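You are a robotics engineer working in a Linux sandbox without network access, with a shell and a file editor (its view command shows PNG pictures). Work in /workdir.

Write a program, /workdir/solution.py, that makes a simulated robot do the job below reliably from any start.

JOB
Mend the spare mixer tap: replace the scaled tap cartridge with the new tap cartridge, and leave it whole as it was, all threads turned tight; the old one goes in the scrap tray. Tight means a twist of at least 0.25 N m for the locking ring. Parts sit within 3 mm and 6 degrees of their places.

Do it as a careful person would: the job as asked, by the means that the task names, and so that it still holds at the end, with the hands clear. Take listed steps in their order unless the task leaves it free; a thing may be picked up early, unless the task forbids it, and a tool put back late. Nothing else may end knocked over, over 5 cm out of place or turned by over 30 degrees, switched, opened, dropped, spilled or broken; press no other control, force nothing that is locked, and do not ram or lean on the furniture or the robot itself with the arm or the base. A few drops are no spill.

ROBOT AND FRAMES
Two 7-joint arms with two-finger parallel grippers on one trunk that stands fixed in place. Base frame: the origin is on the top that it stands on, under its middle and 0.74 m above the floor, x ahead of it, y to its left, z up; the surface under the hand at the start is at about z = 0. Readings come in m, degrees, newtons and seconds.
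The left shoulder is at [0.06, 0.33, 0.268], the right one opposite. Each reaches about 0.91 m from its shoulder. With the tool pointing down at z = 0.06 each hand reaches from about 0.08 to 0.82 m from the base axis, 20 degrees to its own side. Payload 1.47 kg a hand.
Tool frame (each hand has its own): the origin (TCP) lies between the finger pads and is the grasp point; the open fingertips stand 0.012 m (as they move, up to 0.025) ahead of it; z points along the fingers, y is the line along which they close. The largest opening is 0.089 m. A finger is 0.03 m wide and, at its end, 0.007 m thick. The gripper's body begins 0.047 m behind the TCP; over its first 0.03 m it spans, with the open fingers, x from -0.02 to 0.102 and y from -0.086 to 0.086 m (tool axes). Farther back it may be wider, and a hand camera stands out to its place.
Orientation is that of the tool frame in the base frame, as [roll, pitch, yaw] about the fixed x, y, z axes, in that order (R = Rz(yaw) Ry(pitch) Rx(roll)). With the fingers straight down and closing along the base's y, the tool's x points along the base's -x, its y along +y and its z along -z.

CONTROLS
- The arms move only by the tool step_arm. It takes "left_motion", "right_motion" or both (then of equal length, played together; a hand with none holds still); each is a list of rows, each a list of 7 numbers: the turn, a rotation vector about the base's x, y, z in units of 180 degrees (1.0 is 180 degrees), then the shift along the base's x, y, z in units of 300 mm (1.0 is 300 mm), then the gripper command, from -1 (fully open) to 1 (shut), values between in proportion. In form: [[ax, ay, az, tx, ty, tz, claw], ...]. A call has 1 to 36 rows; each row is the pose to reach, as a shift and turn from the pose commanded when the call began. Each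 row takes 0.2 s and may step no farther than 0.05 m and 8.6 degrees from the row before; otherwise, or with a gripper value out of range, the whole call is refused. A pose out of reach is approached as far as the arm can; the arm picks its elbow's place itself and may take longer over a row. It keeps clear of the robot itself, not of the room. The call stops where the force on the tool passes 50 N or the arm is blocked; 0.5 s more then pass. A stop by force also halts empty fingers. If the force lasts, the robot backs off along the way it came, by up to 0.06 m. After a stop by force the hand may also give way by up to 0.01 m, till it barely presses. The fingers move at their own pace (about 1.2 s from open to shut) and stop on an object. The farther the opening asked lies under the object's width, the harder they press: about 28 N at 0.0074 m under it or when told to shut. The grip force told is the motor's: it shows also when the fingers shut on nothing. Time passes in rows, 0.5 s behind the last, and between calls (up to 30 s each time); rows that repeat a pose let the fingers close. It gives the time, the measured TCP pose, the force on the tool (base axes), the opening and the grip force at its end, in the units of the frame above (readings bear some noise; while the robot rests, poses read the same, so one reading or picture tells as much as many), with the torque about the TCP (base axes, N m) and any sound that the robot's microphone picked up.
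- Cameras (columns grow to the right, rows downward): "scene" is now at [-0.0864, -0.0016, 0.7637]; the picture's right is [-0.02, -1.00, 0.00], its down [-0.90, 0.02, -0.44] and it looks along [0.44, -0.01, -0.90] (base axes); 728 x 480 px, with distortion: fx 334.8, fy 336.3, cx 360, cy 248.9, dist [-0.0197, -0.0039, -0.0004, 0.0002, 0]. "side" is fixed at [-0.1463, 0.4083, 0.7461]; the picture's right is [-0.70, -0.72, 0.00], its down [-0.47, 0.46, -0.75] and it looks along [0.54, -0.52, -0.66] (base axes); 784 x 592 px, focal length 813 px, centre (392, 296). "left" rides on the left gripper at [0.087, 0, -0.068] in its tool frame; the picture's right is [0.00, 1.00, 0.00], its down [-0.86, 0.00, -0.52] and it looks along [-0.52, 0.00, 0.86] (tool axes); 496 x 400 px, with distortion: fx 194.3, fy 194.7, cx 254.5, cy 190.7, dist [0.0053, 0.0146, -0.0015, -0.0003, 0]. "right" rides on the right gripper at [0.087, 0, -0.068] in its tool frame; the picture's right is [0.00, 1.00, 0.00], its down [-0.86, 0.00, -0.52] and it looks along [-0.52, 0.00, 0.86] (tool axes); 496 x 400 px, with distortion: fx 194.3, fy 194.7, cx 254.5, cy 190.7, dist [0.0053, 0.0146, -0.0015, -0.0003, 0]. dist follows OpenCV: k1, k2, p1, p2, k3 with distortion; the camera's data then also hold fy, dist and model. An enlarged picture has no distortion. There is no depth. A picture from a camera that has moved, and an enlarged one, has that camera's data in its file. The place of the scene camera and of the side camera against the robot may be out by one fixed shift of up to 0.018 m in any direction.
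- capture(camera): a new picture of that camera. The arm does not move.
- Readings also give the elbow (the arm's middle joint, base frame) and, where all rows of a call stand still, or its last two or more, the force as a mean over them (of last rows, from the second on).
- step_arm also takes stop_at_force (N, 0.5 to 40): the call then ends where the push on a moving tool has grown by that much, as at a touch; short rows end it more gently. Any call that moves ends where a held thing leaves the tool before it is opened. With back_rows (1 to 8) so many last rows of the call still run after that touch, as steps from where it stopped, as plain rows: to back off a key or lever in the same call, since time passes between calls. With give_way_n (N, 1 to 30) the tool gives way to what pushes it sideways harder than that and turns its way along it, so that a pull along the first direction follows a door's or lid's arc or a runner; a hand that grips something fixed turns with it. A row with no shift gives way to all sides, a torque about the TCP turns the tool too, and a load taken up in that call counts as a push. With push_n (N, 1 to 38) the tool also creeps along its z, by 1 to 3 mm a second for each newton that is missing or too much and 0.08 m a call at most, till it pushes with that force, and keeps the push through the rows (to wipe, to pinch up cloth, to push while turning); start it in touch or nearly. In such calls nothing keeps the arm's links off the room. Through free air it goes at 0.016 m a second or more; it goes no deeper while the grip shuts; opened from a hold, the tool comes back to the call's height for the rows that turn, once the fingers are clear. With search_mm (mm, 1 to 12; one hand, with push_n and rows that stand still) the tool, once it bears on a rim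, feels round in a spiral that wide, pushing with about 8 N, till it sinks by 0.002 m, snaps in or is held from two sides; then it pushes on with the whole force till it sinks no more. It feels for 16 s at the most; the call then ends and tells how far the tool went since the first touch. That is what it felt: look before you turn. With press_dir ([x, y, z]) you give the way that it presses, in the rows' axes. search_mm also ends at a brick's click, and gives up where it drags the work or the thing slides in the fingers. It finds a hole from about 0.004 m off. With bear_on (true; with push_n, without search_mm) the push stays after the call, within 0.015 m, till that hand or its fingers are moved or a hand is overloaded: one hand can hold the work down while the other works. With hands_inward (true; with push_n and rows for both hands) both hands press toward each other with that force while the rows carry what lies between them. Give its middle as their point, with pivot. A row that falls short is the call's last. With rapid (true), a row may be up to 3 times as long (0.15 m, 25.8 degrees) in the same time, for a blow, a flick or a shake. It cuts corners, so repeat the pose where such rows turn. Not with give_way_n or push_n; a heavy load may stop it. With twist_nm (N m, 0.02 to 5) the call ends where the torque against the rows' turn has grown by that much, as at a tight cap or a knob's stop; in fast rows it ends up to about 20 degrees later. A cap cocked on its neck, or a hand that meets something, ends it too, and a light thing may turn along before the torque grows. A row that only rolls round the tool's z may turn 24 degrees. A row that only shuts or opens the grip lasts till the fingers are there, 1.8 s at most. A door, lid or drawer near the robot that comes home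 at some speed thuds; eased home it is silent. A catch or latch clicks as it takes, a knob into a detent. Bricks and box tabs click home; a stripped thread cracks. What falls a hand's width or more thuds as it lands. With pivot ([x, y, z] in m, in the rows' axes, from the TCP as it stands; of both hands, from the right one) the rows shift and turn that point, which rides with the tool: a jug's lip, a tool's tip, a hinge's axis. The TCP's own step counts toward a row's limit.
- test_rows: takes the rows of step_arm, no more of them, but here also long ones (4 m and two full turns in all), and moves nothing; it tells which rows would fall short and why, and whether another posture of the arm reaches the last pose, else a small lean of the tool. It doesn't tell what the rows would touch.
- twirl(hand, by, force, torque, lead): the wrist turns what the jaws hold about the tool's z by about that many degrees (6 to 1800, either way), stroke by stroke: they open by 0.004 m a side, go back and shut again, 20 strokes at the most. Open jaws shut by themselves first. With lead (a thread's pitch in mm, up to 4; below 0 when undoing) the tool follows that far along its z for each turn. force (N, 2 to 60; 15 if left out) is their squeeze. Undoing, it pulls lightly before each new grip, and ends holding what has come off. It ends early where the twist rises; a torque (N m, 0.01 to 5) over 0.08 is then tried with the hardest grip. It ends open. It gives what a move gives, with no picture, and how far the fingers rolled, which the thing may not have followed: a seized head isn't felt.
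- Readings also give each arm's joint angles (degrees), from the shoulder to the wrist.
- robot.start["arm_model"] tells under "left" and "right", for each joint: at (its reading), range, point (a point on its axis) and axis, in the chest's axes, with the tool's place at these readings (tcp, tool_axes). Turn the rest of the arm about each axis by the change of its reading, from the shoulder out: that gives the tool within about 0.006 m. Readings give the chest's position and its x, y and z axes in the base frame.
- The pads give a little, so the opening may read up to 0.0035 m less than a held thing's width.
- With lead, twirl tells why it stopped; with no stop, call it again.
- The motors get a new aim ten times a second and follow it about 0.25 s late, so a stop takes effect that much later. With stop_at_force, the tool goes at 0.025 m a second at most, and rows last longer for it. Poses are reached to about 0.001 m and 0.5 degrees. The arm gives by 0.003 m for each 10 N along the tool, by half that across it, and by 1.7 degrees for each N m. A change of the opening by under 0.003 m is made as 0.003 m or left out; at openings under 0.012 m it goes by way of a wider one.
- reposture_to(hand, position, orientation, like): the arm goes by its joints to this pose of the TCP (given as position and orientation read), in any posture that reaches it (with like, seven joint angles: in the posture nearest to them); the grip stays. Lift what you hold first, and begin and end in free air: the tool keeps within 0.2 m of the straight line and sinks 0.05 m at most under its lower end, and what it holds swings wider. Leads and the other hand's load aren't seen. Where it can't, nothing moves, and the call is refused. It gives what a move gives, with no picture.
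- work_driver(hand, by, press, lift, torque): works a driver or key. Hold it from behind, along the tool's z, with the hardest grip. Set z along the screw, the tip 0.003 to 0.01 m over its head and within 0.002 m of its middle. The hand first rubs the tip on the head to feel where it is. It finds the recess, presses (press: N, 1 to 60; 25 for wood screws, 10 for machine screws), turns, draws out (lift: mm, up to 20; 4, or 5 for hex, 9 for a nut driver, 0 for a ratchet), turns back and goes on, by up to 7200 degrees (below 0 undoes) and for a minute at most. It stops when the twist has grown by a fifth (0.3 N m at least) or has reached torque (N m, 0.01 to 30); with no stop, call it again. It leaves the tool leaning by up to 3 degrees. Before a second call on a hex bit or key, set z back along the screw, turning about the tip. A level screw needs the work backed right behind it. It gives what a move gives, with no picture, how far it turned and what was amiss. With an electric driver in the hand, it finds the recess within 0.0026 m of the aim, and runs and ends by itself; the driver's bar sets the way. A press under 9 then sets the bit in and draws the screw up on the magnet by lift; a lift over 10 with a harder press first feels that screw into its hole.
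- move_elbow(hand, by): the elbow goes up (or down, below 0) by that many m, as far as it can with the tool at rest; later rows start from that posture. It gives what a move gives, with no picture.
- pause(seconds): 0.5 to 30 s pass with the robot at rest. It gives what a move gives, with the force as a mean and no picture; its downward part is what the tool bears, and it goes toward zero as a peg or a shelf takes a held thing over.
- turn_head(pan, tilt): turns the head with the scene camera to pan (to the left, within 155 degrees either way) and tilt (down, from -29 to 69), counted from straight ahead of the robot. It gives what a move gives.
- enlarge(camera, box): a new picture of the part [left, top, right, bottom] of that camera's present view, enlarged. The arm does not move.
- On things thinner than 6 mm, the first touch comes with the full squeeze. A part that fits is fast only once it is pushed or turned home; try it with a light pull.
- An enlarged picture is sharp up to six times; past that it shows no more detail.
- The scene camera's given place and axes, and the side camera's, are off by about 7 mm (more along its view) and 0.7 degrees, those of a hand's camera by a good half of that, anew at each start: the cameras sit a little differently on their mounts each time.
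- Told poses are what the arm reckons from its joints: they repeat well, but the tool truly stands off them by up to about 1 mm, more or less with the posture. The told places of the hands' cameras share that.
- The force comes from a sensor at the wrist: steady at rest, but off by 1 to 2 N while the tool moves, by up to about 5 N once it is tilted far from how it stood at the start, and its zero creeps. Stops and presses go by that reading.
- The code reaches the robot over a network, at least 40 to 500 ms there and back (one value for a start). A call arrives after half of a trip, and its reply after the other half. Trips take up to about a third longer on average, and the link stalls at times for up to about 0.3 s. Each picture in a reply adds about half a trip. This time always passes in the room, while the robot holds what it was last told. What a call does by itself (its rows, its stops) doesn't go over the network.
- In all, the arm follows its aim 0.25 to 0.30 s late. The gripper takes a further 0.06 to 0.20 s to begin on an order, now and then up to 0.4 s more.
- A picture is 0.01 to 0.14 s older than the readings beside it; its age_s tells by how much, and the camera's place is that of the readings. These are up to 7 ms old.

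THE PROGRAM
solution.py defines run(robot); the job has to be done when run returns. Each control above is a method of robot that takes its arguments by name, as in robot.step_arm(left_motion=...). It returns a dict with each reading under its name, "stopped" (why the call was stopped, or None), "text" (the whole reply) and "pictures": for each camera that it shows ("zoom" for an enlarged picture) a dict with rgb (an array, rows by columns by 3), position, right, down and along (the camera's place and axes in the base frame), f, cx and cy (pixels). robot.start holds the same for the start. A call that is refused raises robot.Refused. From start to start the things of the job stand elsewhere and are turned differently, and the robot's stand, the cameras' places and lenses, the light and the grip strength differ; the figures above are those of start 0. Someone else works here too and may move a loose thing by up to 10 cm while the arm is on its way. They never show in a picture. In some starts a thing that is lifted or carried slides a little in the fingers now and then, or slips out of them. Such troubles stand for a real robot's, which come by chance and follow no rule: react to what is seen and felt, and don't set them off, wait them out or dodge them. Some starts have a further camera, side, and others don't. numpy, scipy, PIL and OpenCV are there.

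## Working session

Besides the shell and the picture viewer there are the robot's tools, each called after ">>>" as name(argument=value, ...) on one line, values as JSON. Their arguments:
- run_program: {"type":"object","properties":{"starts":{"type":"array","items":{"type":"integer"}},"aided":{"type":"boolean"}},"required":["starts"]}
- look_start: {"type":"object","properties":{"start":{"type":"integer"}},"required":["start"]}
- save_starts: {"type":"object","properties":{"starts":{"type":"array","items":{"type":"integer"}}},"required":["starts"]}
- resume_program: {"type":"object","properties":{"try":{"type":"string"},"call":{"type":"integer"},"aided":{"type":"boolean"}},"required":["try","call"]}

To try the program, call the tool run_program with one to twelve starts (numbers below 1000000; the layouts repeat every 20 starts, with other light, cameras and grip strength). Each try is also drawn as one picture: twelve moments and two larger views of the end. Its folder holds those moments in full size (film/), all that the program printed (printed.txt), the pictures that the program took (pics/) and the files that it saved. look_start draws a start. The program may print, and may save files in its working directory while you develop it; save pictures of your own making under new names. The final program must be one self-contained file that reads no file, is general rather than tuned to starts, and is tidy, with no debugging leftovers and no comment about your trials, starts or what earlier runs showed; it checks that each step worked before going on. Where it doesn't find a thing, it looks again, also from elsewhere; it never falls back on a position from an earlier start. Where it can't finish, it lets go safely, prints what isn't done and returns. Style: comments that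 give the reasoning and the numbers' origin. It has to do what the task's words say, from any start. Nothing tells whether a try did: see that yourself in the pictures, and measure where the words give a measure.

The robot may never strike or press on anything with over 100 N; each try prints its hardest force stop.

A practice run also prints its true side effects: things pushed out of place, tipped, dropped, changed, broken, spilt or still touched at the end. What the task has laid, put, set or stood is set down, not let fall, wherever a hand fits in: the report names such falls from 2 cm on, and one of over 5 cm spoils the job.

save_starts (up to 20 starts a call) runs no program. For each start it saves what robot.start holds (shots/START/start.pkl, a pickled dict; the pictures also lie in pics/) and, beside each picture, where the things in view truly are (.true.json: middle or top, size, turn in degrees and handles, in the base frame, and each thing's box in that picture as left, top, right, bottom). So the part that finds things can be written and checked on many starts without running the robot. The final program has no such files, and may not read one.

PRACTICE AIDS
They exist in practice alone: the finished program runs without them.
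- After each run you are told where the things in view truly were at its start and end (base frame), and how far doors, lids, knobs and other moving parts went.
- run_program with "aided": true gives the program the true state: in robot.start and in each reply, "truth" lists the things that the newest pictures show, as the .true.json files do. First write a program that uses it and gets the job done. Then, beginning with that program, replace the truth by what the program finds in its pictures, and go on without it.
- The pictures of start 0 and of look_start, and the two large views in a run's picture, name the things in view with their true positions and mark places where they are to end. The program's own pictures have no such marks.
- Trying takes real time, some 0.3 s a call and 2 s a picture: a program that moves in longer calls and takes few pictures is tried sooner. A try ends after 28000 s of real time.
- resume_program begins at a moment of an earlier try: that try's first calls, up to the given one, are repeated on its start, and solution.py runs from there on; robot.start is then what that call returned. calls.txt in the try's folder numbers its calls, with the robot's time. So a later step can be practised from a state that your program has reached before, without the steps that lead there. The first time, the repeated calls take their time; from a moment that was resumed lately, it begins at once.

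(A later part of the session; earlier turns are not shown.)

```bash
cd /workdir/dev/v3; cat p6_scout.py
```

```text
# ------------------------------------------------------------------- looking

class Scout:
    """Finds and measures things, and notes them in the scene."""

    def __init__(self, rig, scene, left, clear_view):
        self.rig, self.scene, self.left, self.clear_view = rig, scene, left, clear_view
        self.eyes = Eyes(rig, left)

    def screens(self, *but):
        """All that may hide the things named from a camera."""
        left = self.left
        screens = self.scene.things(left, *but) + [(hand_shape(left.gap, camera=False), left.pose)]
        return screens + [(left.held.shape, left.held_pose)] if left.held and left.held not in but else screens

    def zoom(self, point, size, *but):
        return self.eyes.zoom("left", point, size, self.screens(*but))

    # ---- finding

    def overview(self, pan, *but):
        self.clear_view()
        if length(np.subtract(self.rig.readings["head pan, tilt"], (pan, 62))) > 1:
            self.rig.call("turn_head", pan=pan, tilt=62)
        return self.eyes.look("scene", self.screens(*but))

    def outlooks(self, thing, near, step):
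        """Wide views with the places to try in them: from over the place where a thing was last
        known, then from the head, then from over the whole table."""
        def places(middle, reach):
            points = grid(at(middle, 0), reach, step)
            return points[self.scene.vacant(points) & (np.abs(points[:, 0] - 0.45) < 0.42)]
        for roll in () if near is None else (-100, 100, 0):
            if self.left.hover(near, 0.3, roll):
                yield self.eyes.look("left", self.screens(thing)), places(near, 0.17)
        for pan in (0, 25, -25):
            yield self.overview(pan, thing), places((0.45, 0.05), 0.6)
        for middle, roll in itertools.product([(0.35, y, 0) for y in (0.35, 0.1, -0.15)], (-100, 100)):
            if self.left.hover(np.array(middle), 0.33, roll):
                yield self.eyes.look("left", self.screens(thing)), places(middle, 0.27)

    def seek(self, thing, shape, stances, near, least, step):
        """Pose of a standing thing; None if it is not found.

        What a wide view suggests counts only once an enlarged view bears it out.
        """
        yaw, size = 5 * (len(stances) > 1), max(1.3 * shape.extent, 0.12)
        for view, places in self.outlooks(thing, near, step):
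            places = self.scene.grounded(places) if thing is NEW else places
            for hint in view.search(shape, stances, places, step, sliding(step / 2, yaw), 0.0015, 8)[:3]:
                if hint.score > 0.12:
                    close = self.eyes.zoom(view.name, hint.pose(shape.middle), size, self.screens(thing))
                    match = close.refine(shape, hint.pose, sliding(0.002, yaw / 2), 0.002, min(size / 250, 0.002))
                    if match.score > least:
                        return match.pose
        return None

    def find_tap(self, veiled=False):
        """Find the tap wherever it stands; if veiled, without regard to its top."""
        tap, shape = self.scene.tap, VEILED_TAP if veiled else tap_shape(*self.scene.fitted)
        if tap:
            pose = self.seek("tap", shape, yaws(tap.yaw - 40, tap.yaw + 41, 8), tap.pos, 0.27, 0.006)
        else:
            pose = self.seek("tap", shape, yaws(0, 360, 10), None, 0.27, 0.012)
        if not pose:
            raise Failed("the tap was not found")
        self.scene.tap = pose

    def best_match(self, part, view, stances, places, possible=lambda pose: True):
        """The best possible match of a part in any attitude near these."""
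        matches = view.search(part.shape, stances, places, 0.004, tumbling(0.002, 8), keep=8)
        match = next((match for match in matches if match.pose and possible(match.pose)), NO_MATCH)
        if match.pose and not part.is_round:        # the hub may fit with the lever the wrong way round
            matches += view.search(part.shape, [match.pose @ turned for turned in yaws(0, 360, 6)], STILL[None],
                                   0.004, tumbling(0.002, 6))
            match = max((match for match in matches if match.pose and possible(match.pose)), key=by_score)
        return match

    def examine(self, part, hint):
        """Match of a part that lies about as a hint says, but in any attitude: it may lean on something."""
        scene, shape, spot = self.scene, part.shape, hint(part.shape.middle)
        view = self.zoom(spot, 1.7 * shape.extent, part)
        headings = hint.yaw + np.array([0, 7, -7, 180, 187, 173])
        stances = part.stances(np.arange(0, 360, 22.5), (-40, -25, -10, 0, 10, 25, 40), headings)
        places = grid(at(spot, 0), 0.032, 0.004)
        places = np.unique(np.vstack([places, scene.grounded(places)]), axis=0)
        match = self.best_match(part, view, stances, places, functools.partial(scene.could_lie, part))
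        if not match.pose:
            return match
        # Plainly standing or lying, if that fits about as well: then the floor tells the height.
        stance, places = part.levelled(match.pose), grid(match.pose(shape.middle), 0.009, 0.003)
        plain = view.search(shape, [stance], scene.grounded(places), 0.003, sliding(0.0015, 3), keep=2)[0]
        return plain if plain.score > 0.85 * match.score and scene.could_lie(part, plain.pose) else match

    def examine_tap(self, part):
        """Match of a part on top of the tap, and whether it sits square there."""
        axis, middle = self.scene.tap.pos, UP * part.height / 2
        view = self.zoom(at(axis, 0.16), 0.14, part)
        places = np.vstack([grid(at(axis, z), 0.02, 0.004) for z in np.arange(part.seat, part.entry + 0.03, 0.004)])
        stances = [Pose(stance.rot, middle - stance.rot @ middle)
                   for stance in part.stances((0, 15, 30, 45, -15, -30), (-20, 0, 20))]
        askew, square = self.best_match(part, view, stances, places), self.match_on_axis(view, part, 0.004)
        return (square, True) if square.score > 0.8 * askew.score else (askew, False)

    def hints(self, part, view, places):
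        """The four likeliest poses of a fallen part in a wide view, each at another place."""
        places, hints = self.scene.grounded(places), []
        for hint in view.search(part.shape, part.stances((0, 90, 180, 270)), places[view.shows(places + 0.02 * UP)],
                                0.006, sliding(0.003, 5), 0.0015, 16):
            if hint.score > 0.12 and all(apart(hint.pose(part.shape.middle), other(part.shape.middle)) > 0.025
                                         for other in hints):
                hints.append(hint.pose)
        return hints[:4]

    def find_part(self, part, near):
        """Find a part that has fallen or been moved, on the tap or anywhere about.

        A match counts at once if it is a sure one. A fair one counts when four views have shown
        nothing better, and a poor one when there are no more views.
        """
        scene, on_tap, square, sure, fair, poor = self.scene, NO_MATCH, False, 0.45, 0.34, 0.26
        scene.loose.pop(part, None)
        if part in scene.fitted or apart(near, scene.tap.pos) < 0.1:
            self.find_tap(veiled=True)
            scene.fitted = [other for other in scene.fitted if other is not part]
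            self.left.hover(scene.tap.pos, TRAVEL, self.left.roll(self.left.pose), -100, 100)
            on_tap, square = self.examine_tap(part)
        best, outlooks = on_tap, self.outlooks(part, near, 0.006)
        for count in itertools.count():
            view, places = (None, None) if best.score > (sure if count < 4 else fair) else next(outlooks, (None, None))
            if not view:
                break
            for hint in self.hints(part, view, places):
                if best.score <= sure and (view.name == "left" or self.left.hover(hint.pos, 0.3, 0, -100, 100)):
                    best = max(best, self.examine(part, hint), key=by_score)
        if best.score < poor:
            raise Failed(f"the {part.name} was not found")
        if square and best is on_tap:
            scene.fitted.append(part)
        else:
            scene.loose[part] = best.pose

    # ---- measuring from where the hand is

    def measure_tap(self, without=None):
        """Measure the tap's axis, and give the view. A part that is left out may hide most of the tap;
        then it is that part's own match which has to bear the measurement out."""
        tap = self.scene.tap
        view = self.zoom(at(tap.pos, 0.14), 0.13, "tap")
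        if without:
            view.screens.append((without.shape, tap.shifted(UP * without.seat)))
        shape = tap_shape(*(part for part in self.scene.fitted if part is not without))
        match = view.search(shape, [Pose(tap.rot)], grid(tap.pos, 0.01, 0.002), 0.002, sliding(0.001))[0]
        if match.score < (0.1 if without else 0.27):
            raise Mishap("the tap is not where it was")
        self.scene.tap = match.pose
        return view

    def measure_spout(self):
        """Measure which way the tap points, from the long edges of its block and spout."""
        tap = self.scene.tap
        view = self.zoom(tap(np.array([0.03, 0, 0.08])), 0.25, "tap")
        match = view.refine(tap_shape(*self.scene.fitted), tap, sliding(0.001, 3), 0.002, 0.0007)
        if match.score < 0.25:
            raise Mishap("the tap is not where it was")
        self.scene.tap = Pose(match.pose.rot, tap.pos)

    def match_on_axis(self, view, part, play=0.0):
        """Match of a part that sits square on the tap's axis, at whatever height. It may be a little
        to one side; a shift toward the camera would pass for one in height, and needs play."""
        tap, across, view.screens = self.scene.tap, view.camera.rot[:, 0], self.screens(part)
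        heights = np.arange(part.seat - 0.002, part.entry + 0.003, 0.001)
        places = np.vstack([grid(at(tap.pos, z), play, 0.002) for z in heights])
        moves = [(UP * MM, STILL), (across * MM / 2, STILL)] + [(np.cross(UP, across) * MM, STILL)] * bool(play)
        stances = [Pose(tap.rot)]
        if not part.is_round:
            moves, stances = moves + [(STILL, UP * 5)], yaws(tap.yaw, tap.yaw + 360, 10)
        return view.search(part.shape, stances, places, 0.002, moves)[0]

    def measure_on_tap(self, part):
        """Measure the tap and its top part, and give the part's pose."""
        match = self.match_on_axis(self.measure_tap(without=part), part)
        if match.score < 0.3:
            raise Mishap(f"the {part.name} is not on the tap")
        return match.pose

    def measure_loose(self, part):
        """Measure a loose part, and give its pose."""
        pose = self.scene.loose[part]
        view = self.zoom(pose(part.shape.middle), 0.12, part)
        turns = not part.is_round or 10 < pose.tilt < 170
        stances = [upright(yaw=yaw) @ Pose(pose.rot) for yaw in (range(-20, 21, 10) if turns else (0,))]
        if pose.plain:
            moves = sliding(0.0012, 5 * turns)
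        else:
            moves = tumbling(0.0012, 4, pose.rot.T[:2 if part.is_round else 3])
        match = view.search(part.shape, stances, grid(pose.pos, 0.02, 0.0025), 0.0025, moves)[0]
        if match.score < 0.33:
            raise Mishap(f"the {part.name} is not where it was")
        self.scene.loose[part] = match.pose
        return match.pose

    def measure_in_hand(self):
        """See how the carried part sits in the left hand: it may slide and tip between the pads.
        Tells whether it was seen."""
        part, tool, pose = self.left.held, self.left.pose, self.left.held_pose
        (x, y, z), middle = tool.rot.T, UP * part.height / 2
        view = self.zoom(pose(part.shape.middle), 0.11, part)
        rots = [turn(y, tip) @ pose.rot for tip in (0, -10, 10, -20, 20)]
        places = np.array([pose(middle) + (x * a + z * b) * MM for a in range(-8, 9, 2) for b in range(-12, 15, 2)])
        moves = [(x * MM, STILL), (y * MM / 2, STILL), (z * MM, STILL), (STILL, y * 3)]
        moves += [(STILL, pose.rot[:, 2] * 3)] * (not part.is_round)
        matches = view.search(part.shape, [Pose(rot, -rot @ middle) for rot in rots], places, 0.002, moves)
        matches.append(view.refine(part.shape, pose, moves, 0.001, 0.0003))
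        # A large tip is unlikely, and has to fit clearly better.
        match = max(matches, key=lambda match: match.score and match.score - 0.005 * length(pose.turn_to(match.pose)))
        if match.score < 0.27:
            return False
        # Less than this is within the measurement's own error, and the grip is the better guide.
        if not match.pose.is_near(pose, 1.5 * MM, 1.8):
            centred = match.pose.shifted(y * ((pose(middle) - match.pose(middle)) @ y))
            self.left.in_hand = tool.inverse() @ centred
        return True

    def measure_tray(self, tray):
        """Measure a tray; look for it if it is not there."""
        pose, view = self.scene.around[tray], self.eyes.look("left", self.screens(tray))
        match = view.search(tray, yaws(pose.yaw - 8, pose.yaw + 9, 4), grid(pose.pos, 0.03, 0.005), 0.005,
                            sliding(0.003, 2), 0.0015, 2)[0]
        pose = match.pose if match.score > 0.45 else self.seek(tray, tray, yaws(0, 90, 8), pose.pos, 0.4, 0.012)
        if not pose:
            raise Failed("a tray was not found again")
        self.scene.around[tray] = pose

    # ---- the first look round

    def survey(self):
        scene = self.scene
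        for shape, stances in ((LEAFLET, yaws(-150, -29, 5)), (WALL, yaws(-21, 22, 3)),
                               (PARTS_TRAY, yaws(0, 90, 8)), (SCRAP_TRAY, yaws(0, 90, 8))):
            pose = self.seek(shape, shape, stances, None, 0.35, 0.018)
            if pose:
                scene.around[shape] = pose
        if SCRAP_TRAY not in scene.around:
            raise Failed("the scrap tray was not found")
        self.find_tap()
        pose = self.seek(NEW, NEW.shape, [upright()], None, 0.35, 0.006)
        if not pose:
            raise Failed("the new cartridge was not found")
        scene.loose[NEW] = pose

    def map_bench(self):
        """Places to stand things on, and how far each is from where the table's own colour ends."""
        scene, view = self.scene, self.overview(0)
        places = grid(np.array([0.35, 0.25, 0]), 0.5, 0.01).reshape(101, 101, 3)
        hues, floor = view.sample(view.hues(), places), scene.floor(places)
        bare = view.shows(places.reshape(-1, 3)).reshape(101, 101) & (floor == 0)
        wood = length(hues - np.median(hues[bare & (apart(places, scene.tap.pos) < 0.2)], axis=0)) < 0.13
        table = ndimage.binary_closing(wood | ~bare & view.covers(places), iterations=2)
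        margins = ndimage.distance_transform_edt(table, 0.01)
        fit = (margins > 0.06) & (wood & bare | (floor == TRAY_FLOOR))
        return places[fit], margins[fit]

    def calibrate(self):
        """Look at the handle from five sides and heights: that gives the hand camera's true pose
        and the tap's. The head camera is out by up to 2 cm, so the rest is measured anew too."""
        scene, left, sightings, wides = self.scene, self.left, [], []
        for roll, height in ((-130, 0.33), (-130, 0.235), (-45, 0.27), (45, 0.33), (130, 0.33)):
            left.travel(Pose(pointing_down(left.azimuth(scene.tap.pos) + roll), at(scene.tap.pos, height)), OPEN)
            left.move(rest=2)
            handle, reach = scene.tap.shifted(UP * HANDLE.seat), 0.015 if sightings else 0.04
            view = self.zoom(handle(UP * HANDLE.height), 0.06 + 2 * reach, "tap")
            match = view.search(HANDLE.shape, yaws(handle.yaw - 8, handle.yaw + 9, 8), grid(handle.pos, reach, 0.003),
                                0.003, sliding(0.0015, 4, 0.004), 0.0002)[0]
            if match.score < 0.4:
                raise Mishap("the tap is not where it was")
            if not sightings:
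                scene.tap = upright(at(match.pose.pos, 0), match.pose.yaw)
            sightings.append((view, match.pose))
            if height > 0.3:
                wides.append((self.eyes.look("left"), left.pose))
        scene.tap, misfit = self.eyes.calibrate(sightings)
        if misfit > 0.7 * MM:
            raise Mishap("the views of the tap do not agree")
        for thing in [shape for shape in scene.around if shape is not POSTS] + [NEW]:
            poses, shape = (scene.loose, NEW.shape) if thing is NEW else (scene.around, thing)
            best = Match(poses[thing], 0.35)
            for view, tool in wides:
                view.camera = tool @ self.eyes.mount @ self.eyes.fix
                view.screens = scene.things(left, thing) + [(hand_shape(OPEN, camera=False), tool)]
                match = view.search(shape, [Pose(best.pose.rot)], grid(poses[thing].pos, 0.03, 0.005), 0.005,
                                    sliding(0.003, 0 if thing is NEW else 2), 0.0015, 2)[0]
                best = max(best, match, key=by_score)
            poses[thing] = best.pose
```

```bash
cd /workdir/dev/v3; cat p7_job.py
```

```text
# ----------------------------------------------------------------------- job

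THREAD = 0.006          # length of the ring's thread; its pitch is 1.5 mm
STROKE = 240            # of the wrist's 350 degrees; turns the ring 1 mm along its thread
MEETING = np.array([0.35, 0, 0.37])     # where level hands can meet, with their cameras above all things


class Job:
    def __init__(self, robot):
        self.rig, self.scene = Rig(robot), Scene()
        self.left, self.right = Arm(self.rig, "left", self.scene), Arm(self.rig, "right", self.scene)
        self.scout = Scout(self.rig, self.scene, self.left, self.clear_view)
        self.way_out = []       # the right hand's way back from the spout
        self.bench = None       # places to stand things on, and their distances from the table's edge

    def clear_view(self):
        self.let_tap_go()
        self.left.park()
        self.right.park()

    def look_round(self):
        self.scout.survey()
        self.bench = self.scout.map_bench()

    # ---- holding the tap

    def hold_tap(self):
        """Grip the spout from its end, leaning out of the left hand's way.

        The tap stands loose and weighs less than the pull that its parts need. The spout climbs
        at 12 degrees; 66 mm from the tap's axis its middle is 87 mm high and 22.8 mm thick.
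        """
        if self.way_out:
            return
        left, right, axis, spout = self.left, self.right, self.scene.tap.pos, self.scene.tap.yaw
        outward, sideways = heading(spout), heading(spout + 90)
        # The left hand watches from behind the tap, in case that is moved meanwhile.
        watches = [Pose(pointing_down(spout + off), at(axis - 0.19 * outward, 0.3)) for off in (180, 130)]
        left.travel(watches[0] if abs(left.roll(watches[0])) < 150 else watches[1])
        start = Pose(pointing_down(min(spout + 10, -70)), np.array([0.36, -0.2, 0.36]))
        for way in right.route(right.pose, start):
            right.steer(way, gap=0.045)
        room = Room(self.scene.things("tap", right, *filter(self.scene.lies_on_tap, self.scene.loose)))
        leans = [(46, 26), (46, 35), (45, 45), (40, 60), (35, 68), (27, 71)]
        inward = [(46, -35), (46, -25)]     # toward the robot: better for a spout that points ahead
        for tilt, side in inward + leans if spout > -65 else leans + inward:
            rot = turn(turn(sideways, -12) @ outward, -side) @ turn(sideways, tilt) @ pointing_down(spout)
            grip = Pose(rot, at(axis, 0.087) + 0.066 * outward).back(0.008)
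            before = grip.back(0.05)
            away = UP + 0.35 * outward + sideways * np.sign(side) * max(0, abs(side) - 28) / 55
            way = [before.shifted(0.16 * away), before.shifted(0.08 * away), before, grip]
            if (min(room.clearance(pose(hand_points(0.027))) for pose in way) > 0.0035
                    and right.reaches(way + [grip.shifted(-0.008 * UP)])):
                break
        else:
            raise Failed("the right hand cannot reach the spout")
        self.way_out = [way[0]]
        try:
            right.steer(way[0])
            self.scout.measure_spout()
            self.way_out = [before, way[0]]
            right.steer(before)
            right.steer(grip, step=0.005, stop_at_force=6)
            right.settle(grip)
            right.tare()
            right.move(gap=0)
            if not 0.019 < right.gap < 0.034:       # wider where the pads catch the spout's end piece
                raise Mishap("the right hand missed the spout")
        except Mishap:
            self.let_tap_go()
            raise

    def let_tap_go(self):
        if self.way_out:
            if self.right.asked_gap == 0:
                self.right.load(0)
                self.right.move(gap=0.045)
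            for pose in self.way_out:
                self.right.go(pose, step=0.02)
            self.way_out = []
            self.right.park()

    # ---- picking up and setting down

    def grip_on_tap(self, part, roll=None):
        """Grip the top part on the tap. Gives how far it sits above its seat."""
        left, seat = self.left, self.scene.tap.shifted(UP * part.seat)
        grips = part.square_grips if roll is None else [part.square_grip(left.azimuth(seat.pos) + roll - seat.yaw)]
        grips = [grip.moved(seat, 0.0005 * length(left.pose.turn_to(seat @ grip.pose))) for grip in grips]
        grip = left.choose(grips, Room(self.scene.things("tap", left, self.right)))
        if not grip:
            raise Mishap(f"the hand cannot get at the {part.name} on the tap")
        left.steer(grip.pose.raised_to(TRAVEL), rest=1)
        seen = self.scout.measure_on_tap(part)
        proud = seen.pos[2] - part.seat
        proud *= proud > 1.5 * MM       # less is the measurement's error
        pose = Pose(seen.rot, at(seen.pos, part.seat + proud))
        grip = grip.moved(pose @ seat.inverse())
        left.steer(grip.pose.back(STAND_OFF))
        left.close_on(part, pose, grip)
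        return proud

    def grips_on(self, part):
        """The grips on a loose part that come from above and keep the fingers off the floor."""
        pose, grips = self.scene.loose[part], []
        for grip in part.square_grips + part.other_grips:
            cost = 0.004 * length((pose @ grip.pose).lean)
            if part is HANDLE and grip.use == FITTING:      # the wrist must turn the lever over the spout later
                roll = abs(self.left.roll(self.scene.tap @ grip.pose))
                cost += 0.0005 * roll + 2 * (roll > 150)
            grips.append(grip.moved(pose, cost))
        return [grip for grip in grips if length(grip.pose.lean) < 62 and self.scene.headroom(grip) > MM]

    def nudge(self, part):
        """Push a part 5 cm out into the open, with the fingertips shut and 8 mm over the floor."""
        scene, skin = self.scene, self.scene.loose[part](part.shape.skin())
        middle, others = scene.loose[part](UP * part.height / 2), Room(scene.things(part, *scene.arms))
        pushes, strokes = [], {}
        for way, aside in itertools.product(RADIAL, (0, 0.008, -0.008)):
            if others.clearance(np.linspace(middle, middle + 0.05 * way, 10)) > 0.004:
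                behind = middle + way * (((skin - middle) @ way).min() - 0.025) + np.cross(UP, way) * aside
                start = at(behind, scene.floor(np.array([middle, behind, middle + 0.03 * way])).max() + 0.008)
                cost = 10 * abs(aside) - 20 * others.clearance(skin + 0.05 * way + 0.01 * UP)
                for azimuth, lean in itertools.product(range(0, 360, 90), [STILL] + RADIAL[::6] + [2.5 * LEFT]):
                    rot = upright(yaw=bearing(way)).rot @ turn(lean, 10) @ pointing_down(azimuth)
                    tool = Pose(rot, start).back(fingertips(0))
                    if all(others.clearance(tool(hand_points(0)) + far * way) > 0.003 for far in (0.075, 0.04, 0)):
                        pushes.append(Grip(tool, 0, CARRYING, cost + 0.1 * length(lean)))
                        strokes[tool] = 0.075 * way
        for arm in scene.arms:
            push = arm.choose(pushes, Room(scene.things(arm)), STAND_OFF)
            if push:
                arm.steer(push.pose.back(STAND_OFF), gap=0.001)
                arm.steer(push.pose, step=0.005, stop_at_force=5)
                arm.move(strokes[push.pose], step=0.004, stop_at_force=5)
                arm.go(arm.pose.shifted(-0.1 * strokes[push.pose]))
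                arm.steer(arm.pose.back(STAND_OFF), step=0.02)
                return

    def pick_up(self, part):
        """Grip a loose part and lift it: with the left hand if that can, and squarely if there is room."""
        scene, pose = self.scene, self.scene.loose[part]
        on_tap = scene.lies_on_tap(part)
        if on_tap:
            self.hold_tap()     # the part may be jammed there
        else:
            self.let_tap_go()
        grips = self.grips_on(part)
        if on_tap:      # the fingers reach round the tap's top, but must stay above its shoulder
            grips = [grip for grip in grips if grip.pose(hand_points(grip.width))[:, 2].min() > 0.134]
        for arm in scene.arms[:1] if on_tap else scene.arms:
            grip = arm.choose(grips, Room(scene.things(part, arm, on_tap and "tap")), STAND_OFF)
            if grip:
                break
            arm.park()
        else:
            if not on_tap:
                self.nudge(part)
            raise Mishap(f"the {part.name} lay where no hand could grip it")
        arm.steer(grip.pose.back(STAND_OFF), rest=1)
        seen = self.scout.measure_loose(part) if arm is self.left else pose
        if not seen.is_near(pose, 0.012, 20):
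            self.pick_up(part)      # what was clear there need not be clear here
            return
        grip = grip.moved(seen @ pose.inverse())
        arm.close_on(part, seen, grip.moved(upright(UP * max(0, MM - scene.headroom(grip)))))
        if on_tap:
            self.pull(part)
        arm.held = part
        del scene.loose[part]
        arm.rise()

    def set_down(self, arm, places, costs, checked=True):
        """Stand the carried part at the best of these places, and see that it stands. If the grip
        allows no better, the part is laid as it lay."""
        scene, part = self.scene, arm.held
        seen = arm is self.left and self.scout.measure_in_hand()
        stance = part.shape.resting((arm.grip.pose @ arm.in_hand).rot) if arm.grip.use == CARRYING else upright()
        tools = [turned @ stance @ arm.in_hand.inverse() for turned in yaws(0, 360, 30)]
        grip = arm.choose([arm.grip._replace(pose=tool.shifted(place), cost=cost) for tool in tools
                           for place, cost in zip(scene.grounded(places), costs)], Room(scene.things(arm)))
        if not grip:
            raise Mishap(f"there is no room to set the {part.name} down")
        pose = grip.pose @ arm.in_hand
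        # A part may have slid a centimetre on the way, so the last 2 cm are felt for.
        arm.steer(grip.pose.shifted(UP * 0.02), rest=2)
        arm.tare()
        touched = arm.move(-UP * 0.036, step=0.002, stop_at_force=3)
        arm.check_hold()
        leeway = 0.004 if seen and self.scout.measure_in_hand() else 0.018
        if checked and (not touched or abs(arm.held_pose.pos[2] - pose.pos[2]) > leeway):
            self.bench = [column[apart(self.bench[0], pose.pos) > 0.06] for column in self.bench]
            raise Mishap(f"the {part.name} did not come down on a level top")
        scene.loose[part] = pose
        arm.let_go()
        if arm is self.right:
            arm.park()
        if checked and arm is self.left and arm.grip.use == FITTING:
            self.scout.measure_loose(part)
        elif checked:
            self.scout.find_part(part, pose.pos)

    def set_aside(self, arm, checked=True):
        """Set the carried part down near the tap, where the left hand takes it again with ease.

        Places in the parts tray or far from the table's edge are better, as round parts can roll.
        """
        scene, (places, margins) = self.scene, self.bench
        out, from_tap = apart(places, self.left.shoulder), apart(places, scene.tap.pos)
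        fit = (out > 0.3) & (out < 0.66) & (apart(places, arm.shoulder) < 0.62) & (places[:, 0] > 0.12)
        fit &= from_tap > 0.14
        if self.way_out:
            fit &= places[:, 1] > scene.tap.pos[1] + 0.05       # the other side is the right arm's
        for pose in scene.loose.values():
            fit &= apart(places, pose.pos) > 0.09
        costs = from_tap + np.where(scene.floor(places) == TRAY_FLOOR, 0, 0.04 + np.maximum(0, 0.16 - margins))
        costs += 0.3 * (apart(places, scene.around[SCRAP_TRAY].pos) < 0.2)
        best = np.flatnonzero(fit)[np.argsort(costs[fit])[:900]]
        self.set_down(arm, places[best], costs[best], checked)

    def hand_over(self):
        """Pass the carried part to the right hand, which grips it from its top; tells whether it could.

        The hands lean toward each other, and their fingers pass on different sides of the part.
        """
        left, right, part = self.left, self.right, self.left.held

        def taken(pose, grip):
            ahead, across, up = (pose @ grip.pose).rot[:, 2]
            return grip.moved(pose, 3 * (abs(ahead) + max(0, -across) + 3 * max(0, up)))
        self.let_tap_go()
        self.scout.measure_in_hand()
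        fingers = left.in_hand.inverse()(hand_points(left.grip.width))
        takes = [grip for grip in part.square_grips + part.other_grips if grip.use != CARRYING and not any(
            hand_shape(grip.width + more).touches(grip.pose.inverse()(fingers), 0.005) for more in (0, SLACK))]
        takes, offers = sorted(takes, key=lambda grip: grip.cost)[:24], []
        for lean, azimuth in itertools.product((90, 75, 60, 45), range(0, 360, 15)):
            tool = Pose(turn(AHEAD, -lean) @ pointing_down(azimuth), MEETING)
            answers = [taken(tool @ left.in_hand, grip) for grip in takes]
            cost = min((grip.cost + right.strain(grip.pose) for grip in answers), default=np.inf)
            offers.append(left.grip._replace(pose=tool, cost=cost))
        if not left.choose(offers, Room(self.scene.things(left))):
            return False
        left.move(rest=2)
        self.scout.measure_in_hand()
        pose = left.held_pose
        grip = right.choose([taken(pose, grip) for grip in takes], Room(self.scene.things(left, right)), 0.1)
        if not grip:
            return False
        left.tare()
        right.close_on(part, pose, grip)
        right.held = part
        left.let_go()
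        left.park()
        return True

    def fetch(self, part):
        """Get a part squarely into the left hand. One that has fallen over is stood up first."""
        left, right = self.left, self.right
        for _ in range(5):
            if right.held:
                self.set_aside(right)
            if not left.held:
                self.pick_up(part)
            if left.held and left.grip.use == FITTING:
                return
            if left.held and (left.grip.use == STANDING or not self.hand_over()):
                self.set_aside(left)
        raise Failed(f"the {part.name} could not be stood up")

    # ---- taking the tap apart

    def pull(self, part):
        """Draw a pushed-on part off, with the tap borne down by 22 N against the pull."""
        self.right.load(22)
        start, way = self.left.pose.pos[2], 0.038 if part is OLD else 0.004
        for _ in range(40):
            risen = self.left.pose.pos[2] - start
            if risen > way and self.left.force[2] > -2.5:
                return
            if self.left.force[2] < -42 or not self.left.gripping:
                break
            self.left.yield_and_feed(0.002 if risen < 0.002 else 0.004)
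        raise Mishap(f"the {part.name} did not come off")

    def regrip_ring(self, roll, proud):
        """Let go of the ring, roll the wrist back, and grip it again, centred on the tap's axis."""
        grip = Pose(pointing_down(self.left.azimuth(self.scene.tap.pos) + roll),
                    at(self.scene.tap.pos, RING.seat + RING.reach + proud))
        self.left.move(gap=RING.width + 0.012)
        back = self.left.route(self.left.pose, grip, 8)
        self.left.move(spin=sum(a.turn_to(b)[2] for a, b in zip([self.left.pose] + back, back)) * UP, rate=20)
        self.left.go(grip, rest=1)
        self.left.tare()
        self.left.move(gap=0)
        if not self.left.gripping:
            raise Mishap("the fingers missed the locking ring")
        self.left.in_hand = self.left.pose.inverse() @ self.scene.tap.shifted(UP * (RING.seat + proud))

    def unscrew(self, proud):
        """Undo the ring stroke by stroke, until a light tug lifts it."""
        self.right.load(8)
        for stroke in range(10):
            # The first stroke is slower: it has to break the ring loose.
            if self.left.move(UP * MM, UP * STROKE, rate=16 if stroke else 8):
                raise Mishap("the locking ring would not turn")
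            proud = min(proud + MM, THREAD)
            if proud > THREAD - 1.5 * MM:
                height = self.left.pose.pos[2]
                self.left.move(UP * 0.0035, rest=2)
                if self.left.pose.pos[2] - height > 0.002 and self.left.force[2] > -4:
                    return
                self.left.move(-UP * 0.0035)
            self.regrip_ring(-STROKE / 2, proud)
        raise Mishap("the locking ring did not come off")

    def detach(self, part):
        self.hold_tap()
        if part is RING:
            self.unscrew(self.grip_on_tap(part, -STROKE / 2))
        else:
            self.grip_on_tap(part)
            self.pull(part)
        self.left.held = part
        self.scene.fitted.remove(part)
        self.left.rise()

    def take_off(self, part):
        """A part that has slipped and fallen clear of the tap may lie there till it is needed."""
        if part in self.scene.fitted:
            self.detach(part)
        elif self.scene.lies_on_tap(part):
            self.pick_up(part)
        if self.left.held:
            self.set_aside(self.left)

    def scrap(self, part):
        """Stand the old cartridge well inside the scrap tray, and see both there."""
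        scene, left = self.scene, self.left
        if part in scene.fitted:
            self.detach(part)
        elif part not in scene.loose or not scene.in_scrap(part):
            self.fetch(part)
        self.let_tap_go()
        if left.held:
            left.hover(scene.around[SCRAP_TRAY].pos, TRAVEL, 90, 0, -90)
            self.scout.measure_tray(SCRAP_TRAY)
            places = grid(STILL, 0.06, 0.01)
            self.set_down(left, scene.around[SCRAP_TRAY](places), length(places))
        left.hover(scene.loose[part].pos, TRAVEL, left.roll(left.pose), 0, 90, -90)
        self.scout.measure_tray(SCRAP_TRAY)
        if not scene.in_scrap(part):
            raise Mishap("the old cartridge is not in the scrap tray")

    # ---- putting it together

    def bring(self, part):
        """Bring the carried part straight over the tap's axis, just short of touching."""
        yaw = self.scene.tap.yaw
        if part is not HANDLE:      # the ring arrives with the wrist wound up for its first stroke
            azimuth = self.left.azimuth(self.scene.tap.pos) + (STROKE / 2 if part is RING else 0)
            yaw = azimuth - self.left.in_hand.inverse().yaw
        tool = upright(self.scene.tap.pos, yaw) @ self.left.in_hand.inverse()
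        # Seen from straight above, the part hides the tap.
        aside = tool.rot[:, 1] * np.sign(tool.rot[:, 1] @ (self.left.shoulder - tool.pos))
        self.left.travel(tool.shifted(0.06 * aside).raised_to(TRAVEL))
        self.left.move(rest=1)
        self.scout.measure_tap()
        if part is HANDLE:
            self.scout.measure_spout()
            yaw = self.scene.tap.yaw
        self.left.steer((upright(self.scene.tap.pos, yaw) @ self.left.in_hand.inverse()).raised_to(TRAVEL), rest=1)
        if not self.scout.measure_in_hand():
            self.set_aside(self.left)
            raise Mishap(f"the {part.name} did not sit in the fingers as it should")
        tool = upright(at(self.scene.tap.pos, part.entry + 0.004), yaw) @ self.left.in_hand.inverse()
        self.left.settle(tool.raised_to(TRAVEL))
        self.left.steer(tool, step=0.005, stop_at_force=4)
        self.left.move(rest=2)
        self.left.tare()

    def push(self, part, most):
        """Feed the gripped part down, giving way sideways, until it takes this force."""
        for _ in range(50):
            if self.left.yield_and_feed(-0.002) > most:
                return
            self.left.check_hold()
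            # By now the pads slide over the part, and the fingertips are about to meet the tap.
            if self.left.pose.pos[2] < part.seat + part.reach - 0.003:
                return

    def start_thread(self):
        """Lower the ring onto its thread. Its hole may catch on the cartridge; a twist frees it."""
        for _ in range(4):
            self.push(RING, 5)
            self.scout.measure_in_hand()
            if self.left.held_pose.pos[2] < RING.seat + THREAD + 0.003:
                return
            self.left.move(spin=UP * 15)
            self.left.move(spin=-UP * 15)
            self.left.yield_and_feed(MM)
        raise Mishap("the locking ring did not come down to its thread")

    def screw(self, proud):
        """Run the ring down stroke by stroke, and tighten it."""
        for _ in range(12):
            self.regrip_ring(STROKE / 2, proud)
            # Near the seat it turns slowly, since a stop takes effect a quarter second late.
            pieces = 2 if proud < 2.5 * MM else 1
            for _ in range(pieces):
                if self.left.move(-UP * MM / pieces, -UP * STROKE / pieces, rate=8 / pieces, twist_nm=0.2):
                    if self.tighten(max(proud - MM, 0)):
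                        return
                    break
            proud = max(proud - MM, 0)
        raise Mishap("the locking ring did not come tight")

    def tighten(self, proud):
        """Turn on to twice the 0.25 N m asked for; tells whether the twist came well over that.

        The pads slip at 0.2 to 0.8 N m as they pass over the ring's facets, which are 22.5 degrees
        apart, so the hand turns by up to 40. The sensor chatters, so a mean of three readings counts.
        """
        self.regrip_ring(-STROKE / 4, proud)
        twists, best = [0, 0], 0
        while len(twists) < 18 and best < 0.5:
            self.left.move(spin=-UP * 2.5)
            twists.append(self.left.twist)
            best = max(best, np.mean(twists[-3:]))
        return best > 0.36

    def press(self, part):
        """Press a part home with the fingertips, which can push harder than the pads can hold.

        On the dome they stand either side of the cartridge. Push fits take up to about 35 N.
        """
        gap = 0.03 if part is DOME else 0.014
        top = Pose(pointing_down(self.left.pose.yaw), at(self.scene.tap.pos, part.seat + part.height + fingertips(gap)))
        self.left.move(gap=gap)
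        self.left.settle(top.shifted(UP * 0.03))
        self.left.tare()
        self.left.move(-UP * 0.036, step=0.003, stop_at_force=3)
        heard = len(self.rig.sounds)
        for _ in range(20):
            if self.left.yield_and_feed(-0.0015) > 40 or self.snapped(heard):
                break
        self.left.load(0)
        self.left.move(UP * 0.004)
        self.left.go(top.raised_to(TRAVEL), step=0.02, rest=1)

    def snapped(self, since):
        return any("snap" in sound or "click" in sound for sound in self.rig.sounds[since:])

    def put_on(self, part):
        """Fit a part, make it fast, and see that it sits at its place."""
        left = self.left
        if part in self.scene.fitted:
            self.let_tap_go()
            self.grip_on_tap(part, STROKE / 2 if part is RING else None)
            left.held = part
        else:
            self.fetch(part)
            self.let_tap_go()
            self.bring(part)
            self.scene.fitted.append(part)
        heard = len(self.rig.sounds)
        if part is RING:
            self.start_thread()
            proud = np.clip(left.held_pose.pos[2] - RING.seat, 0, THREAD)
            left.load(0)
            left.held = None
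            self.screw(proud)
        else:
            # The pads slide on the dome at 19 N and on the handle soon after; on the cartridge
            # the fingertips come to bear on its shoulder.
            self.push(part, {NEW: 36, DOME: 14, HANDLE: 20}[part])
        left.let_go()
        if part in (DOME, HANDLE) and not self.snapped(heard):
            self.press(part)
        self.check_seated(part)

    def check_seated(self, part):
        """A part that is off by more than the task allows, less the measurement's error, comes off again."""
        self.left.steer(self.left.pose.raised_to(TRAVEL), gap=part.width + SLACK, rest=1)
        pose = self.scout.measure_on_tap(part)
        if part is HANDLE:
            self.scout.measure_spout()
        if pose.pos[2] - part.seat > 0.002 or (part is HANDLE and abs(wrap(pose.yaw - self.scene.tap.yaw)) > 4):
            self.detach(part)
            self.set_aside(self.left)
            raise Mishap(f"the {part.name} did not sit at its place")

    # ---- when a step goes wrong

    def regroup(self, part):
        """Get the hands clear, and find out anew where the tap and the part are."""
        scene, left, right = self.scene, self.left, self.right
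        self.rig.call("pause", seconds=2)       # what has fallen comes to rest
        last = scene.loose.get(part, (right if right.held else left).pose).pos
        left.get_clear()
        self.let_tap_go()
        right.get_clear()
        right.park()
        if part and not left.held and not right.held:
            self.scout.find_part(part, last)
        else:
            self.scout.find_tap()

    def insist(self, step, part=None):
        """Do a step; after a mishap look again and take it up from where things then are."""
        for attempt in range(8):
            try:
                if attempt:
                    self.regroup(part)
                return step(part) if part else step()
            except Mishap as mishap:
                reason = mishap
        raise Failed(reason)

    def wind_up(self):
        """Leave nothing in the hands, and both of them clear of the work."""
        def put_away(arm):
            arm.get_clear()
            if arm.held:
                self.set_aside(arm, checked=False)
        actions = [functools.partial(put_away, self.left), self.let_tap_go, self.left.park,
                   functools.partial(put_away, self.right), self.right.park]
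        for action in actions:
            try:
                action()
            except (Mishap, Failed, self.rig.robot.Refused) as error:
                print(f"While clearing away: {error}.")

    def steps(self):
        """(what it achieves, action) in order."""
        steps = [("find the things", self.look_round),
                 ("measure the tap", functools.partial(self.insist, self.scout.calibrate))]
        for verb, step, parts in (("take off", self.take_off, (HANDLE, DOME, RING)), ("scrap", self.scrap, (OLD,)),
                                  ("fit", self.put_on, (NEW, RING, DOME, HANDLE))):
            steps += [(f"{verb} the {part.name}", functools.partial(self.insist, step, part)) for part in parts]
        return steps


def run(robot):
    job = Job(robot)
    steps = job.steps()
    try:
        while steps:
            steps[0][1]()
            steps.pop(0)
    except (Mishap, Failed, robot.Refused) as error:
        print(f"Stopped: {error}. Not done: {'; '.join(name for name, _ in steps)}.")
    job.wind_up()
    if not steps:
        print("The tap has its new cartridge and is whole again; the old one is in the scrap tray.")
```

```bash
cd /workdir/dev/v3; cat brief.py drops.py harness.py replay.py; ls /workdir; ls /workdir/*034* -d
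```

```text
import sys,re,glob,pickle,numpy as np
TN={'scaled cartridge':'scaled tap cartridge','new cartridge':'new tap cartridge'}
for run in sys.argv[1:]:
  for d in sorted(glob.glob(f'/workdir/runs/{run}' if '_' in run else f'/workdir/runs/{run}_*'),key=lambda s:int(s.split('start')[-1])):
    out=[]; k=0; last=None; skip=False
    for l in open(d+'/log.txt'):
        l=l.strip(); m=re.match(r'~ v(\d+)',l)
        if m: k=int(m[1])
        t=None
        if l.startswith('DROP'): t='\n  D '+l.split()[1]
        elif 'FOUND' in l:
            n=re.search(r'FOUND (\w+ \w+) (.*)',l); tr=pickle.load(open(f'{d}/raw{k:04d}.pkl','rb'))['truth'].get(TN.get(n[1],n[1]))
            v=[float(x) for x in re.findall(r'-?[\d.]+',n[2])]
            t=f'{k}:F('+(f'{v[0]:.0f},{v[1]:.0f},{v[2]:.0f}/{v[4]:.0f}' if v else 'fit')+(')=T(%d,%d,%d/%d)'%(*np.array(tr['centre'])*1000,tr.get('tilt',0)) if tr else ')')
        elif l.startswith('!!') and 'left the fingers' not in l: t=re.sub(r'!! (\d+) \w+: (.*?) \|.*',r'\1:\2',l).replace('the ','')[:42]
        elif re.match(r'\d+ (nudge|hand_over)',l): t=l.split()[1][:5]
        elif l.startswith('RESULT'): t=l.split()[1]
        if t:
            key=re.sub(r'^\d+:','',t)[:9]
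            if sum(key in o for o in out[-6:])<1 or t[0] in '\noF': out.append(t)
    print(d.split('/')[-1],' ; '.join(out))

# ---- practice only: let each part fall once on purpose, to exercise the recovery
_RNG=[None]; _TODO=[]; _rise=Arm.rise
def _drop(self,height=TRAVEL):
    if self.held in _TODO and self.name=='left' and self.pose.pos[2]<height-0.03:
        part=self.held; _TODO.remove(part); r=_RNG[0]
        up=r.uniform(0.03,0.15); side=r.normal(0,0.004,2)
        self.go(Pose(turn(heading(r.uniform(0,360)),abs(r.normal(0,12))*(up>0.05))@self.pose.rot,self.pose.pos+UP*up+at(side,0)*(up>0.05)),step=0.015)
        _log(f'DROP {part.name} from {up:.3f}')
        self.move(gap=min(self.grip.width+0.03,OPEN)); self.move(gap=0)
        self.check_hold()
    _rise(self,height)
Arm.rise=_drop
def _run(robot):
    job=Job(robot); _RNG[0]=np.random.default_rng(int(abs(job.left.pose.pos[0]*1e5+job.right.pose.pos[1]*1e7+robot.start['pictures']['scene']['rgb'].sum())))
    job.look_round(); job.insist(job.scout.calibrate)
    def recover(part):
        if part in job.scene.fitted: job.detach(part)
        job.fetch(part); job.set_aside(job.left)
    for part in (NEW,HANDLE,DOME,RING,OLD):
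        _TODO.append(part)
        try: job.insist(job.scrap if part is OLD else recover,part); _log('RESULT ok',part.name); print('ok',part.name)
        except (Failed,robot.Refused) as e:
            _log('RESULT FAIL',part.name,e); print('FAIL',part.name,e); job.wind_up()
            if part in job.scene.fitted or job.scene.lies_on_tap(part) or job.left.held: break
    job.wind_up()


# ======================= development harness (not part of the final program) =======================
import pickle as _pk, time as _tm, traceback as _tb
_LOG=open('log.txt','w'); _J=[]; _N=[0,0]; _TRUTH={}
def _log(*a): print(*a,file=_LOG,flush=True)
def _fmt(v):
    if isinstance(v,(Part,Arm)): return v.name
    if isinstance(v,Match): return f'<{_fmt(v.pose)} s={v.score:.2f}>'
    if isinstance(v,Grip): return f'<{_fmt(v.pose)} w={v.width*1000:.0f} use={v.use} c={v.cost:.2f}>'
    if isinstance(v,Pose): return f'({v.pos[0]*1000:.1f},{v.pos[1]*1000:.1f},{v.pos[2]*1000:.1f}|{v.yaw:.1f},{v.tilt:.1f})'
    if isinstance(v,(float,np.floating)): return f'{v:.4g}'
    if isinstance(v,np.ndarray): return str(np.round(v,3).tolist()) if v.size<4 else f'[{len(v)}]'
    if isinstance(v,(list,tuple)): return '['+','.join(_fmt(x) for x in v)+']' if len(v)<4 else f'[{len(v)}]'
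    if isinstance(v,(str,int,bool,type(None),np.bool_)): return str(v)
    return type(v).__name__
_D=[0]
def _state():
    s=_J[0].scene; nm={WALL:'WALL',POSTS:'POSTS',LEAFLET:'LEAFLET',PARTS_TRAY:'PARTS_TRAY',SCRAP_TRAY:'SCRAP_TRAY'}; pn={HANDLE:'HANDLE',DOME:'DOME',RING:'RING',OLD:'OLD',NEW:'NEW',None:None}
    T=lambda p:None if p is None else (p.rot,p.pos)
    return dict(tap=T(s.tap),fitted=[pn[p] for p in s.fitted],loose={pn[p]:T(q) for p,q in s.loose.items()},around={nm[p]:T(q) for p,q in s.around.items()},
        arms=[dict(pose=T(a.pose),gap=a.gap,asked=a.asked_gap,held=pn[a.held],in_hand=T(a.in_hand),grip=a.grip and (T(a.grip.pose),*a.grip[1:]),q=a.read('joint angles')) for a in s.arms],
        way_out=[T(p) for p in _J[0].way_out],fix=T(_J[0].scout.eyes.fix))
def _wrap(cls,name,after=None):
    f=getattr(cls,name)
    def g(self,*a,**k):
        _log('  '*_D[0]+f'{_N[0]} {self.name[0]+"." if isinstance(self,Arm) else ""}{name}({",".join(_fmt(x) for x in a)})'); _D[0]+=1
        if name in('regroup','pick_up','nudge','hand_over','set_down'): _pk.dump(dict(_state(),bench=_J[0].bench),open(f'state{_N[0]:04d}.pkl','wb'))
        try: r=f(self,*a,**k)
        except Exception as e:
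            if not getattr(e,'_seen',0): e._seen=1; _log('  '*_D[0]+f'!! {_N[0]} {type(e).__name__}: {e} | at {_fmt(_J[0].left.pose)} gap {_J[0].left.gap}')
            raise
        finally: _D[0]-=1
        t=(_fmt(r) if r is not None else '')+(' '+after(self,*a) if after else '')
        if t: _log('  '*_D[0]+'  -> '+t)
        return r
    setattr(cls,name,g)
for _n in 'look_round hold_tap let_tap_go grip_on_tap pick_up nudge set_down pull unscrew take_off scrap bring push start_thread screw tighten press put_on check_seated regroup wind_up hand_over fetch'.split(): _wrap(Job,_n)
for _n in 'choose let_go get_clear close_on'.split(): _wrap(Arm,_n)
for _n in 'calibrate measure_on_tap measure_loose seek examine examine_tap'.split(): _wrap(Scout,_n)
for _n in ('find_tap','measure_tap','measure_spout'): _wrap(Scout,_n,lambda s,*a:_fmt(s.scene.tap))
_wrap(Scout,'measure_in_hand',lambda s,*a:_fmt(s.left.held_pose))
_wrap(Scout,'measure_tray',lambda s,*a:_fmt(s.scene.around[SCRAP_TRAY]))
_wrap(Scout,'find_part',lambda s,p,*a:f'FOUND {p.name} '+('fitted' if p in s.scene.fitted else _fmt(s.scene.loose[p])))
_wrap(Eyes,'calibrate',lambda s,*a:_fmt(s.fix.pos*1000))
_call=Rig.call
def _c(self,control,**k):
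    r=_call(self,control,**k); _N[0]+=1
    ex=[l[:150] for l in r['text'].split('\n') if not l.startswith(('left_','right_','time_s','chest','head','left joints','right joints')) and 'of its own' not in l and 'stops so far' not in l and l!='taken' and 'every row' not in l]
    for t in r.get('truth') or []:
        if 'centre' in t: _TRUTH[t['name']]=t
    if control in('step_arm','pause') and _J:
        h=_J[0].right if 'right_motion' in k else _J[0].left
        _log('  '*_D[0]+f'. {_N[0]} {h.name[0]} {_fmt(h.pose)} F={np.round(h.force,1).tolist()} T={h.twist:.2f} g={h.gap} t={r["time_s"]} q={[round(x) for x in h.read("joint angles")]}')
    if ex: _log('  '*_D[0]+f'# {_N[0]} {control} {ex}')
    return r
Rig.call=_c
_view=Eyes.view
def _v(self,name,picture,rgb,screens):
    v=_view(self,name,picture,rgb,screens); v.k=_N[0]; v.im=np.ascontiguousarray(rgb[:,:,::-1])
    cv2.imwrite(f'raw{v.k:04d}.png',v.im)
    _pk.dump(dict(name=name,f=v.f,centre=v.centre,camera=(v.camera.rot,v.camera.pos),tool=(self.hand.pose.rot,self.hand.pose.pos),gap=self.hand.gap,truth=dict(_TRUTH),state=_state()),open(f'raw{v.k:04d}.pkl','wb'))
    return v
Eyes.view=_v
def _draw(v,shape,m,tag):
    _log('  '*_D[0]+f'~ v{v.k:04d} {tag}')
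    if m.pose is not None:
        P,_,_=shape.outline(m.pose.inverse()(v.camera.pos)); ok=v.shows(m.pose(P))&~shape.hides(P,m.pose.inverse()(v.camera.pos)); v.im=v.im.copy()
        for q in v.pixels(m.pose(P[ok])): cv2.circle(v.im,(int(q[0]*16),int(q[1]*16)),12,(0,255,0),-1,cv2.LINE_AA,4)
    cv2.imwrite(f'v{v.k:04d}.jpg',v.im)
_search,_refine=View.search,View.refine; _IN=[0]
def _s(self,shape,*a,**k):
    _IN[0]+=1; t=_tm.process_time(); r=_search(self,shape,*a,**k); _IN[0]-=1
    sec=[m.score for m in r[1:] if length(m.pose.pos-r[0].pose.pos)>0.004]+[0]
    _draw(self,shape,r[0],f'search {_fmt(r[0])} 2nd {sec[0]:.2f} {_tm.process_time()-t:.1f}s'); return r
def _r(self,shape,*a,**k):
    r=_refine(self,shape,*a,**k)
    if not _IN[0]: _draw(self,shape,r,f'refine {_fmt(r)}')
    return r
View.search,View.refine=_s,_r
_init=Job.__init__
def _i(self,robot): _init(self,robot); _J.append(self)
Job.__init__=_i
_run=run
def run(robot):
    try: _run(robot)
    except Exception: _log(_tb.format_exc()); print(_tb.format_exc()[-700:])
    _log('END calls',_N[0],'cpu',_tm.process_time())
# replay.py run [run...] [-m methods] [-k first last]: redo the measurements of a run on its saved views
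import re,sys
exec(open('/workdir/dev/v3/mock.py').read().split("if __name__")[0])
G=globals(); NAMES={p.name:p for p in (HANDLE,DOME,RING,OLD,NEW)}
TN={HANDLE:'tap handle',DOME:'dome cover',RING:'locking ring',OLD:'scaled tap cartridge',NEW:'new tap cartridge'}
def restore(st,bench=None):
    rb=Fake(); _J.clear(); job=rb.job=Job(rb); sc=job.scene
    sc.tap=P(st['tap']); sc.fitted=[G[n] for n in st['fitted']]; sc.loose={G[n]:P(t) for n,t in st['loose'].items()}; sc.around={G[n]:P(t) for n,t in st['around'].items()}
    job.bench=st.get('bench'); job.way_out=[P(p) for p in st['way_out']]; job.scout.eyes.fix=P(st['fix'])
    for a,d in zip(sc.arms,st['arms']):
        rb.r[a.name+'_orientation']=Rotation.from_matrix(d['pose'][0]).as_euler('xyz',degrees=True).tolist(); rb.r[a.name+'_position']=list(d['pose'][1]); rb.r[a.name+'_finger_gap']=d['gap']; rb.r[a.name+'_joint angles']=d['q']
        a.asked_gap=d['asked']; a.held=G.get(d['held']); a.in_hand=P(d['in_hand']); a.grip=d['grip'] and Grip(P(d['grip'][0]),*d['grip'][1:])
    job.rig.readings=rb.r
    return job
def saved(run,k,screens):
    d=pickle.load(open(f'/workdir/runs/{run}/raw{k:04d}.pkl','rb')); im=cv2.imread(f'/workdir/runs/{run}/raw{k:04d}.png')
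    v=View(d['name'],im[:,:,::-1],d['f'],d['centre'],Pose(*d['camera']),list(screens)); v.k=k; v.im=im; v.d=d; return v
_best=[None]; _dr=_draw
def _draw(v,shape,m,tag): _best[0]=m; _dr(v,shape,m,tag)
if __name__=='__main__':
    a=sys.argv[1:]; M='measure_tap measure_on_tap measure_loose measure_in_hand examine examine_tap measure_spout'.split(); K=(0,9999)
    if '-k' in a: i=a.index('-k'); K=(int(a[i+1]),int(a[i+2])); a=a[:i]+a[i+3:]
    if '-m' in a: i=a.index('-m'); M=a[i+1].split(','); a=a[:i]+a[i+2:]
    for run in a:
        L=open(f'/workdir/runs/{run}/log.txt').read().split('\n')
        for i,l in enumerate(L):
            m=re.match(r'( *)(\d+) (\w+)\((.*)\)$',l)
            if not m or m[3] not in M or not K[0]<=int(m[2])<=K[1]: continue
            if m[3]=='measure_tap' and re.search('measure_on_tap|examine_tap',L[i-1]): continue
            sub=[]
            for x in L[i+1:]:
                if not x.startswith(m[1]+' '): break
                sub.append(x)
            vs=[x for x in sub if '~ v' in x]
            if not vs: continue
            k=int(re.search(r'~ v(\d+)',vs[0])[1]); old=re.findall(r'<(.*?)>',vs[-1])[0]
            d=pickle.load(open(f'/workdir/runs/{run}/raw{k:04d}.pkl','rb')); job=restore(d['state']); s=job.scout
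            for n in list(vars(s)):
                if n.startswith('measure'): delattr(s,n)
            s.zoom=lambda point,size,*but: saved(run,k,s.screens(*but)); job.left.hover=lambda *a: True
            part=NAMES.get(m[4].split(',')[0]); args=[part] if part else []
            if m[3]=='examine': args.append(np.array(eval(m[4].split(',',1)[1])))
            t=time.time(); part=part or (job.left.held if m[3]=='measure_in_hand' else None)
            try: r=getattr(s,m[3])(*args)
            except Mishap as e: r=None
            if isinstance(r,tuple) and not isinstance(r,Match): r=r[0]
            sc=r.score if isinstance(r,Match) else _best[0].score
            pose=r.pose if isinstance(r,Match) else r if isinstance(r,Pose) else None if part else job.scene.tap
            tr=d['truth'].get(TN.get(part)); err=''
            if tr and pose:
                c=np.array([33.5,0,15.5])*MM if part is HANDLE else UP*part.height/2
                err=f"err {np.round((pose(c)-tr['centre'])*1000,1).tolist()} tilt {pose.tilt-tr.get('tilt',0):.1f}"
            print(run[-7:],k,m[3],part.name if part else '',f'| old {old} | new {_fmt(pose)} s={sc:.2f} | {err} {time.time()-t:.1f}s',flush=True)
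dev
pics
runs
shots
solution.py
start0ls: cannot access '/workdir/*034*': No such file or directory
```

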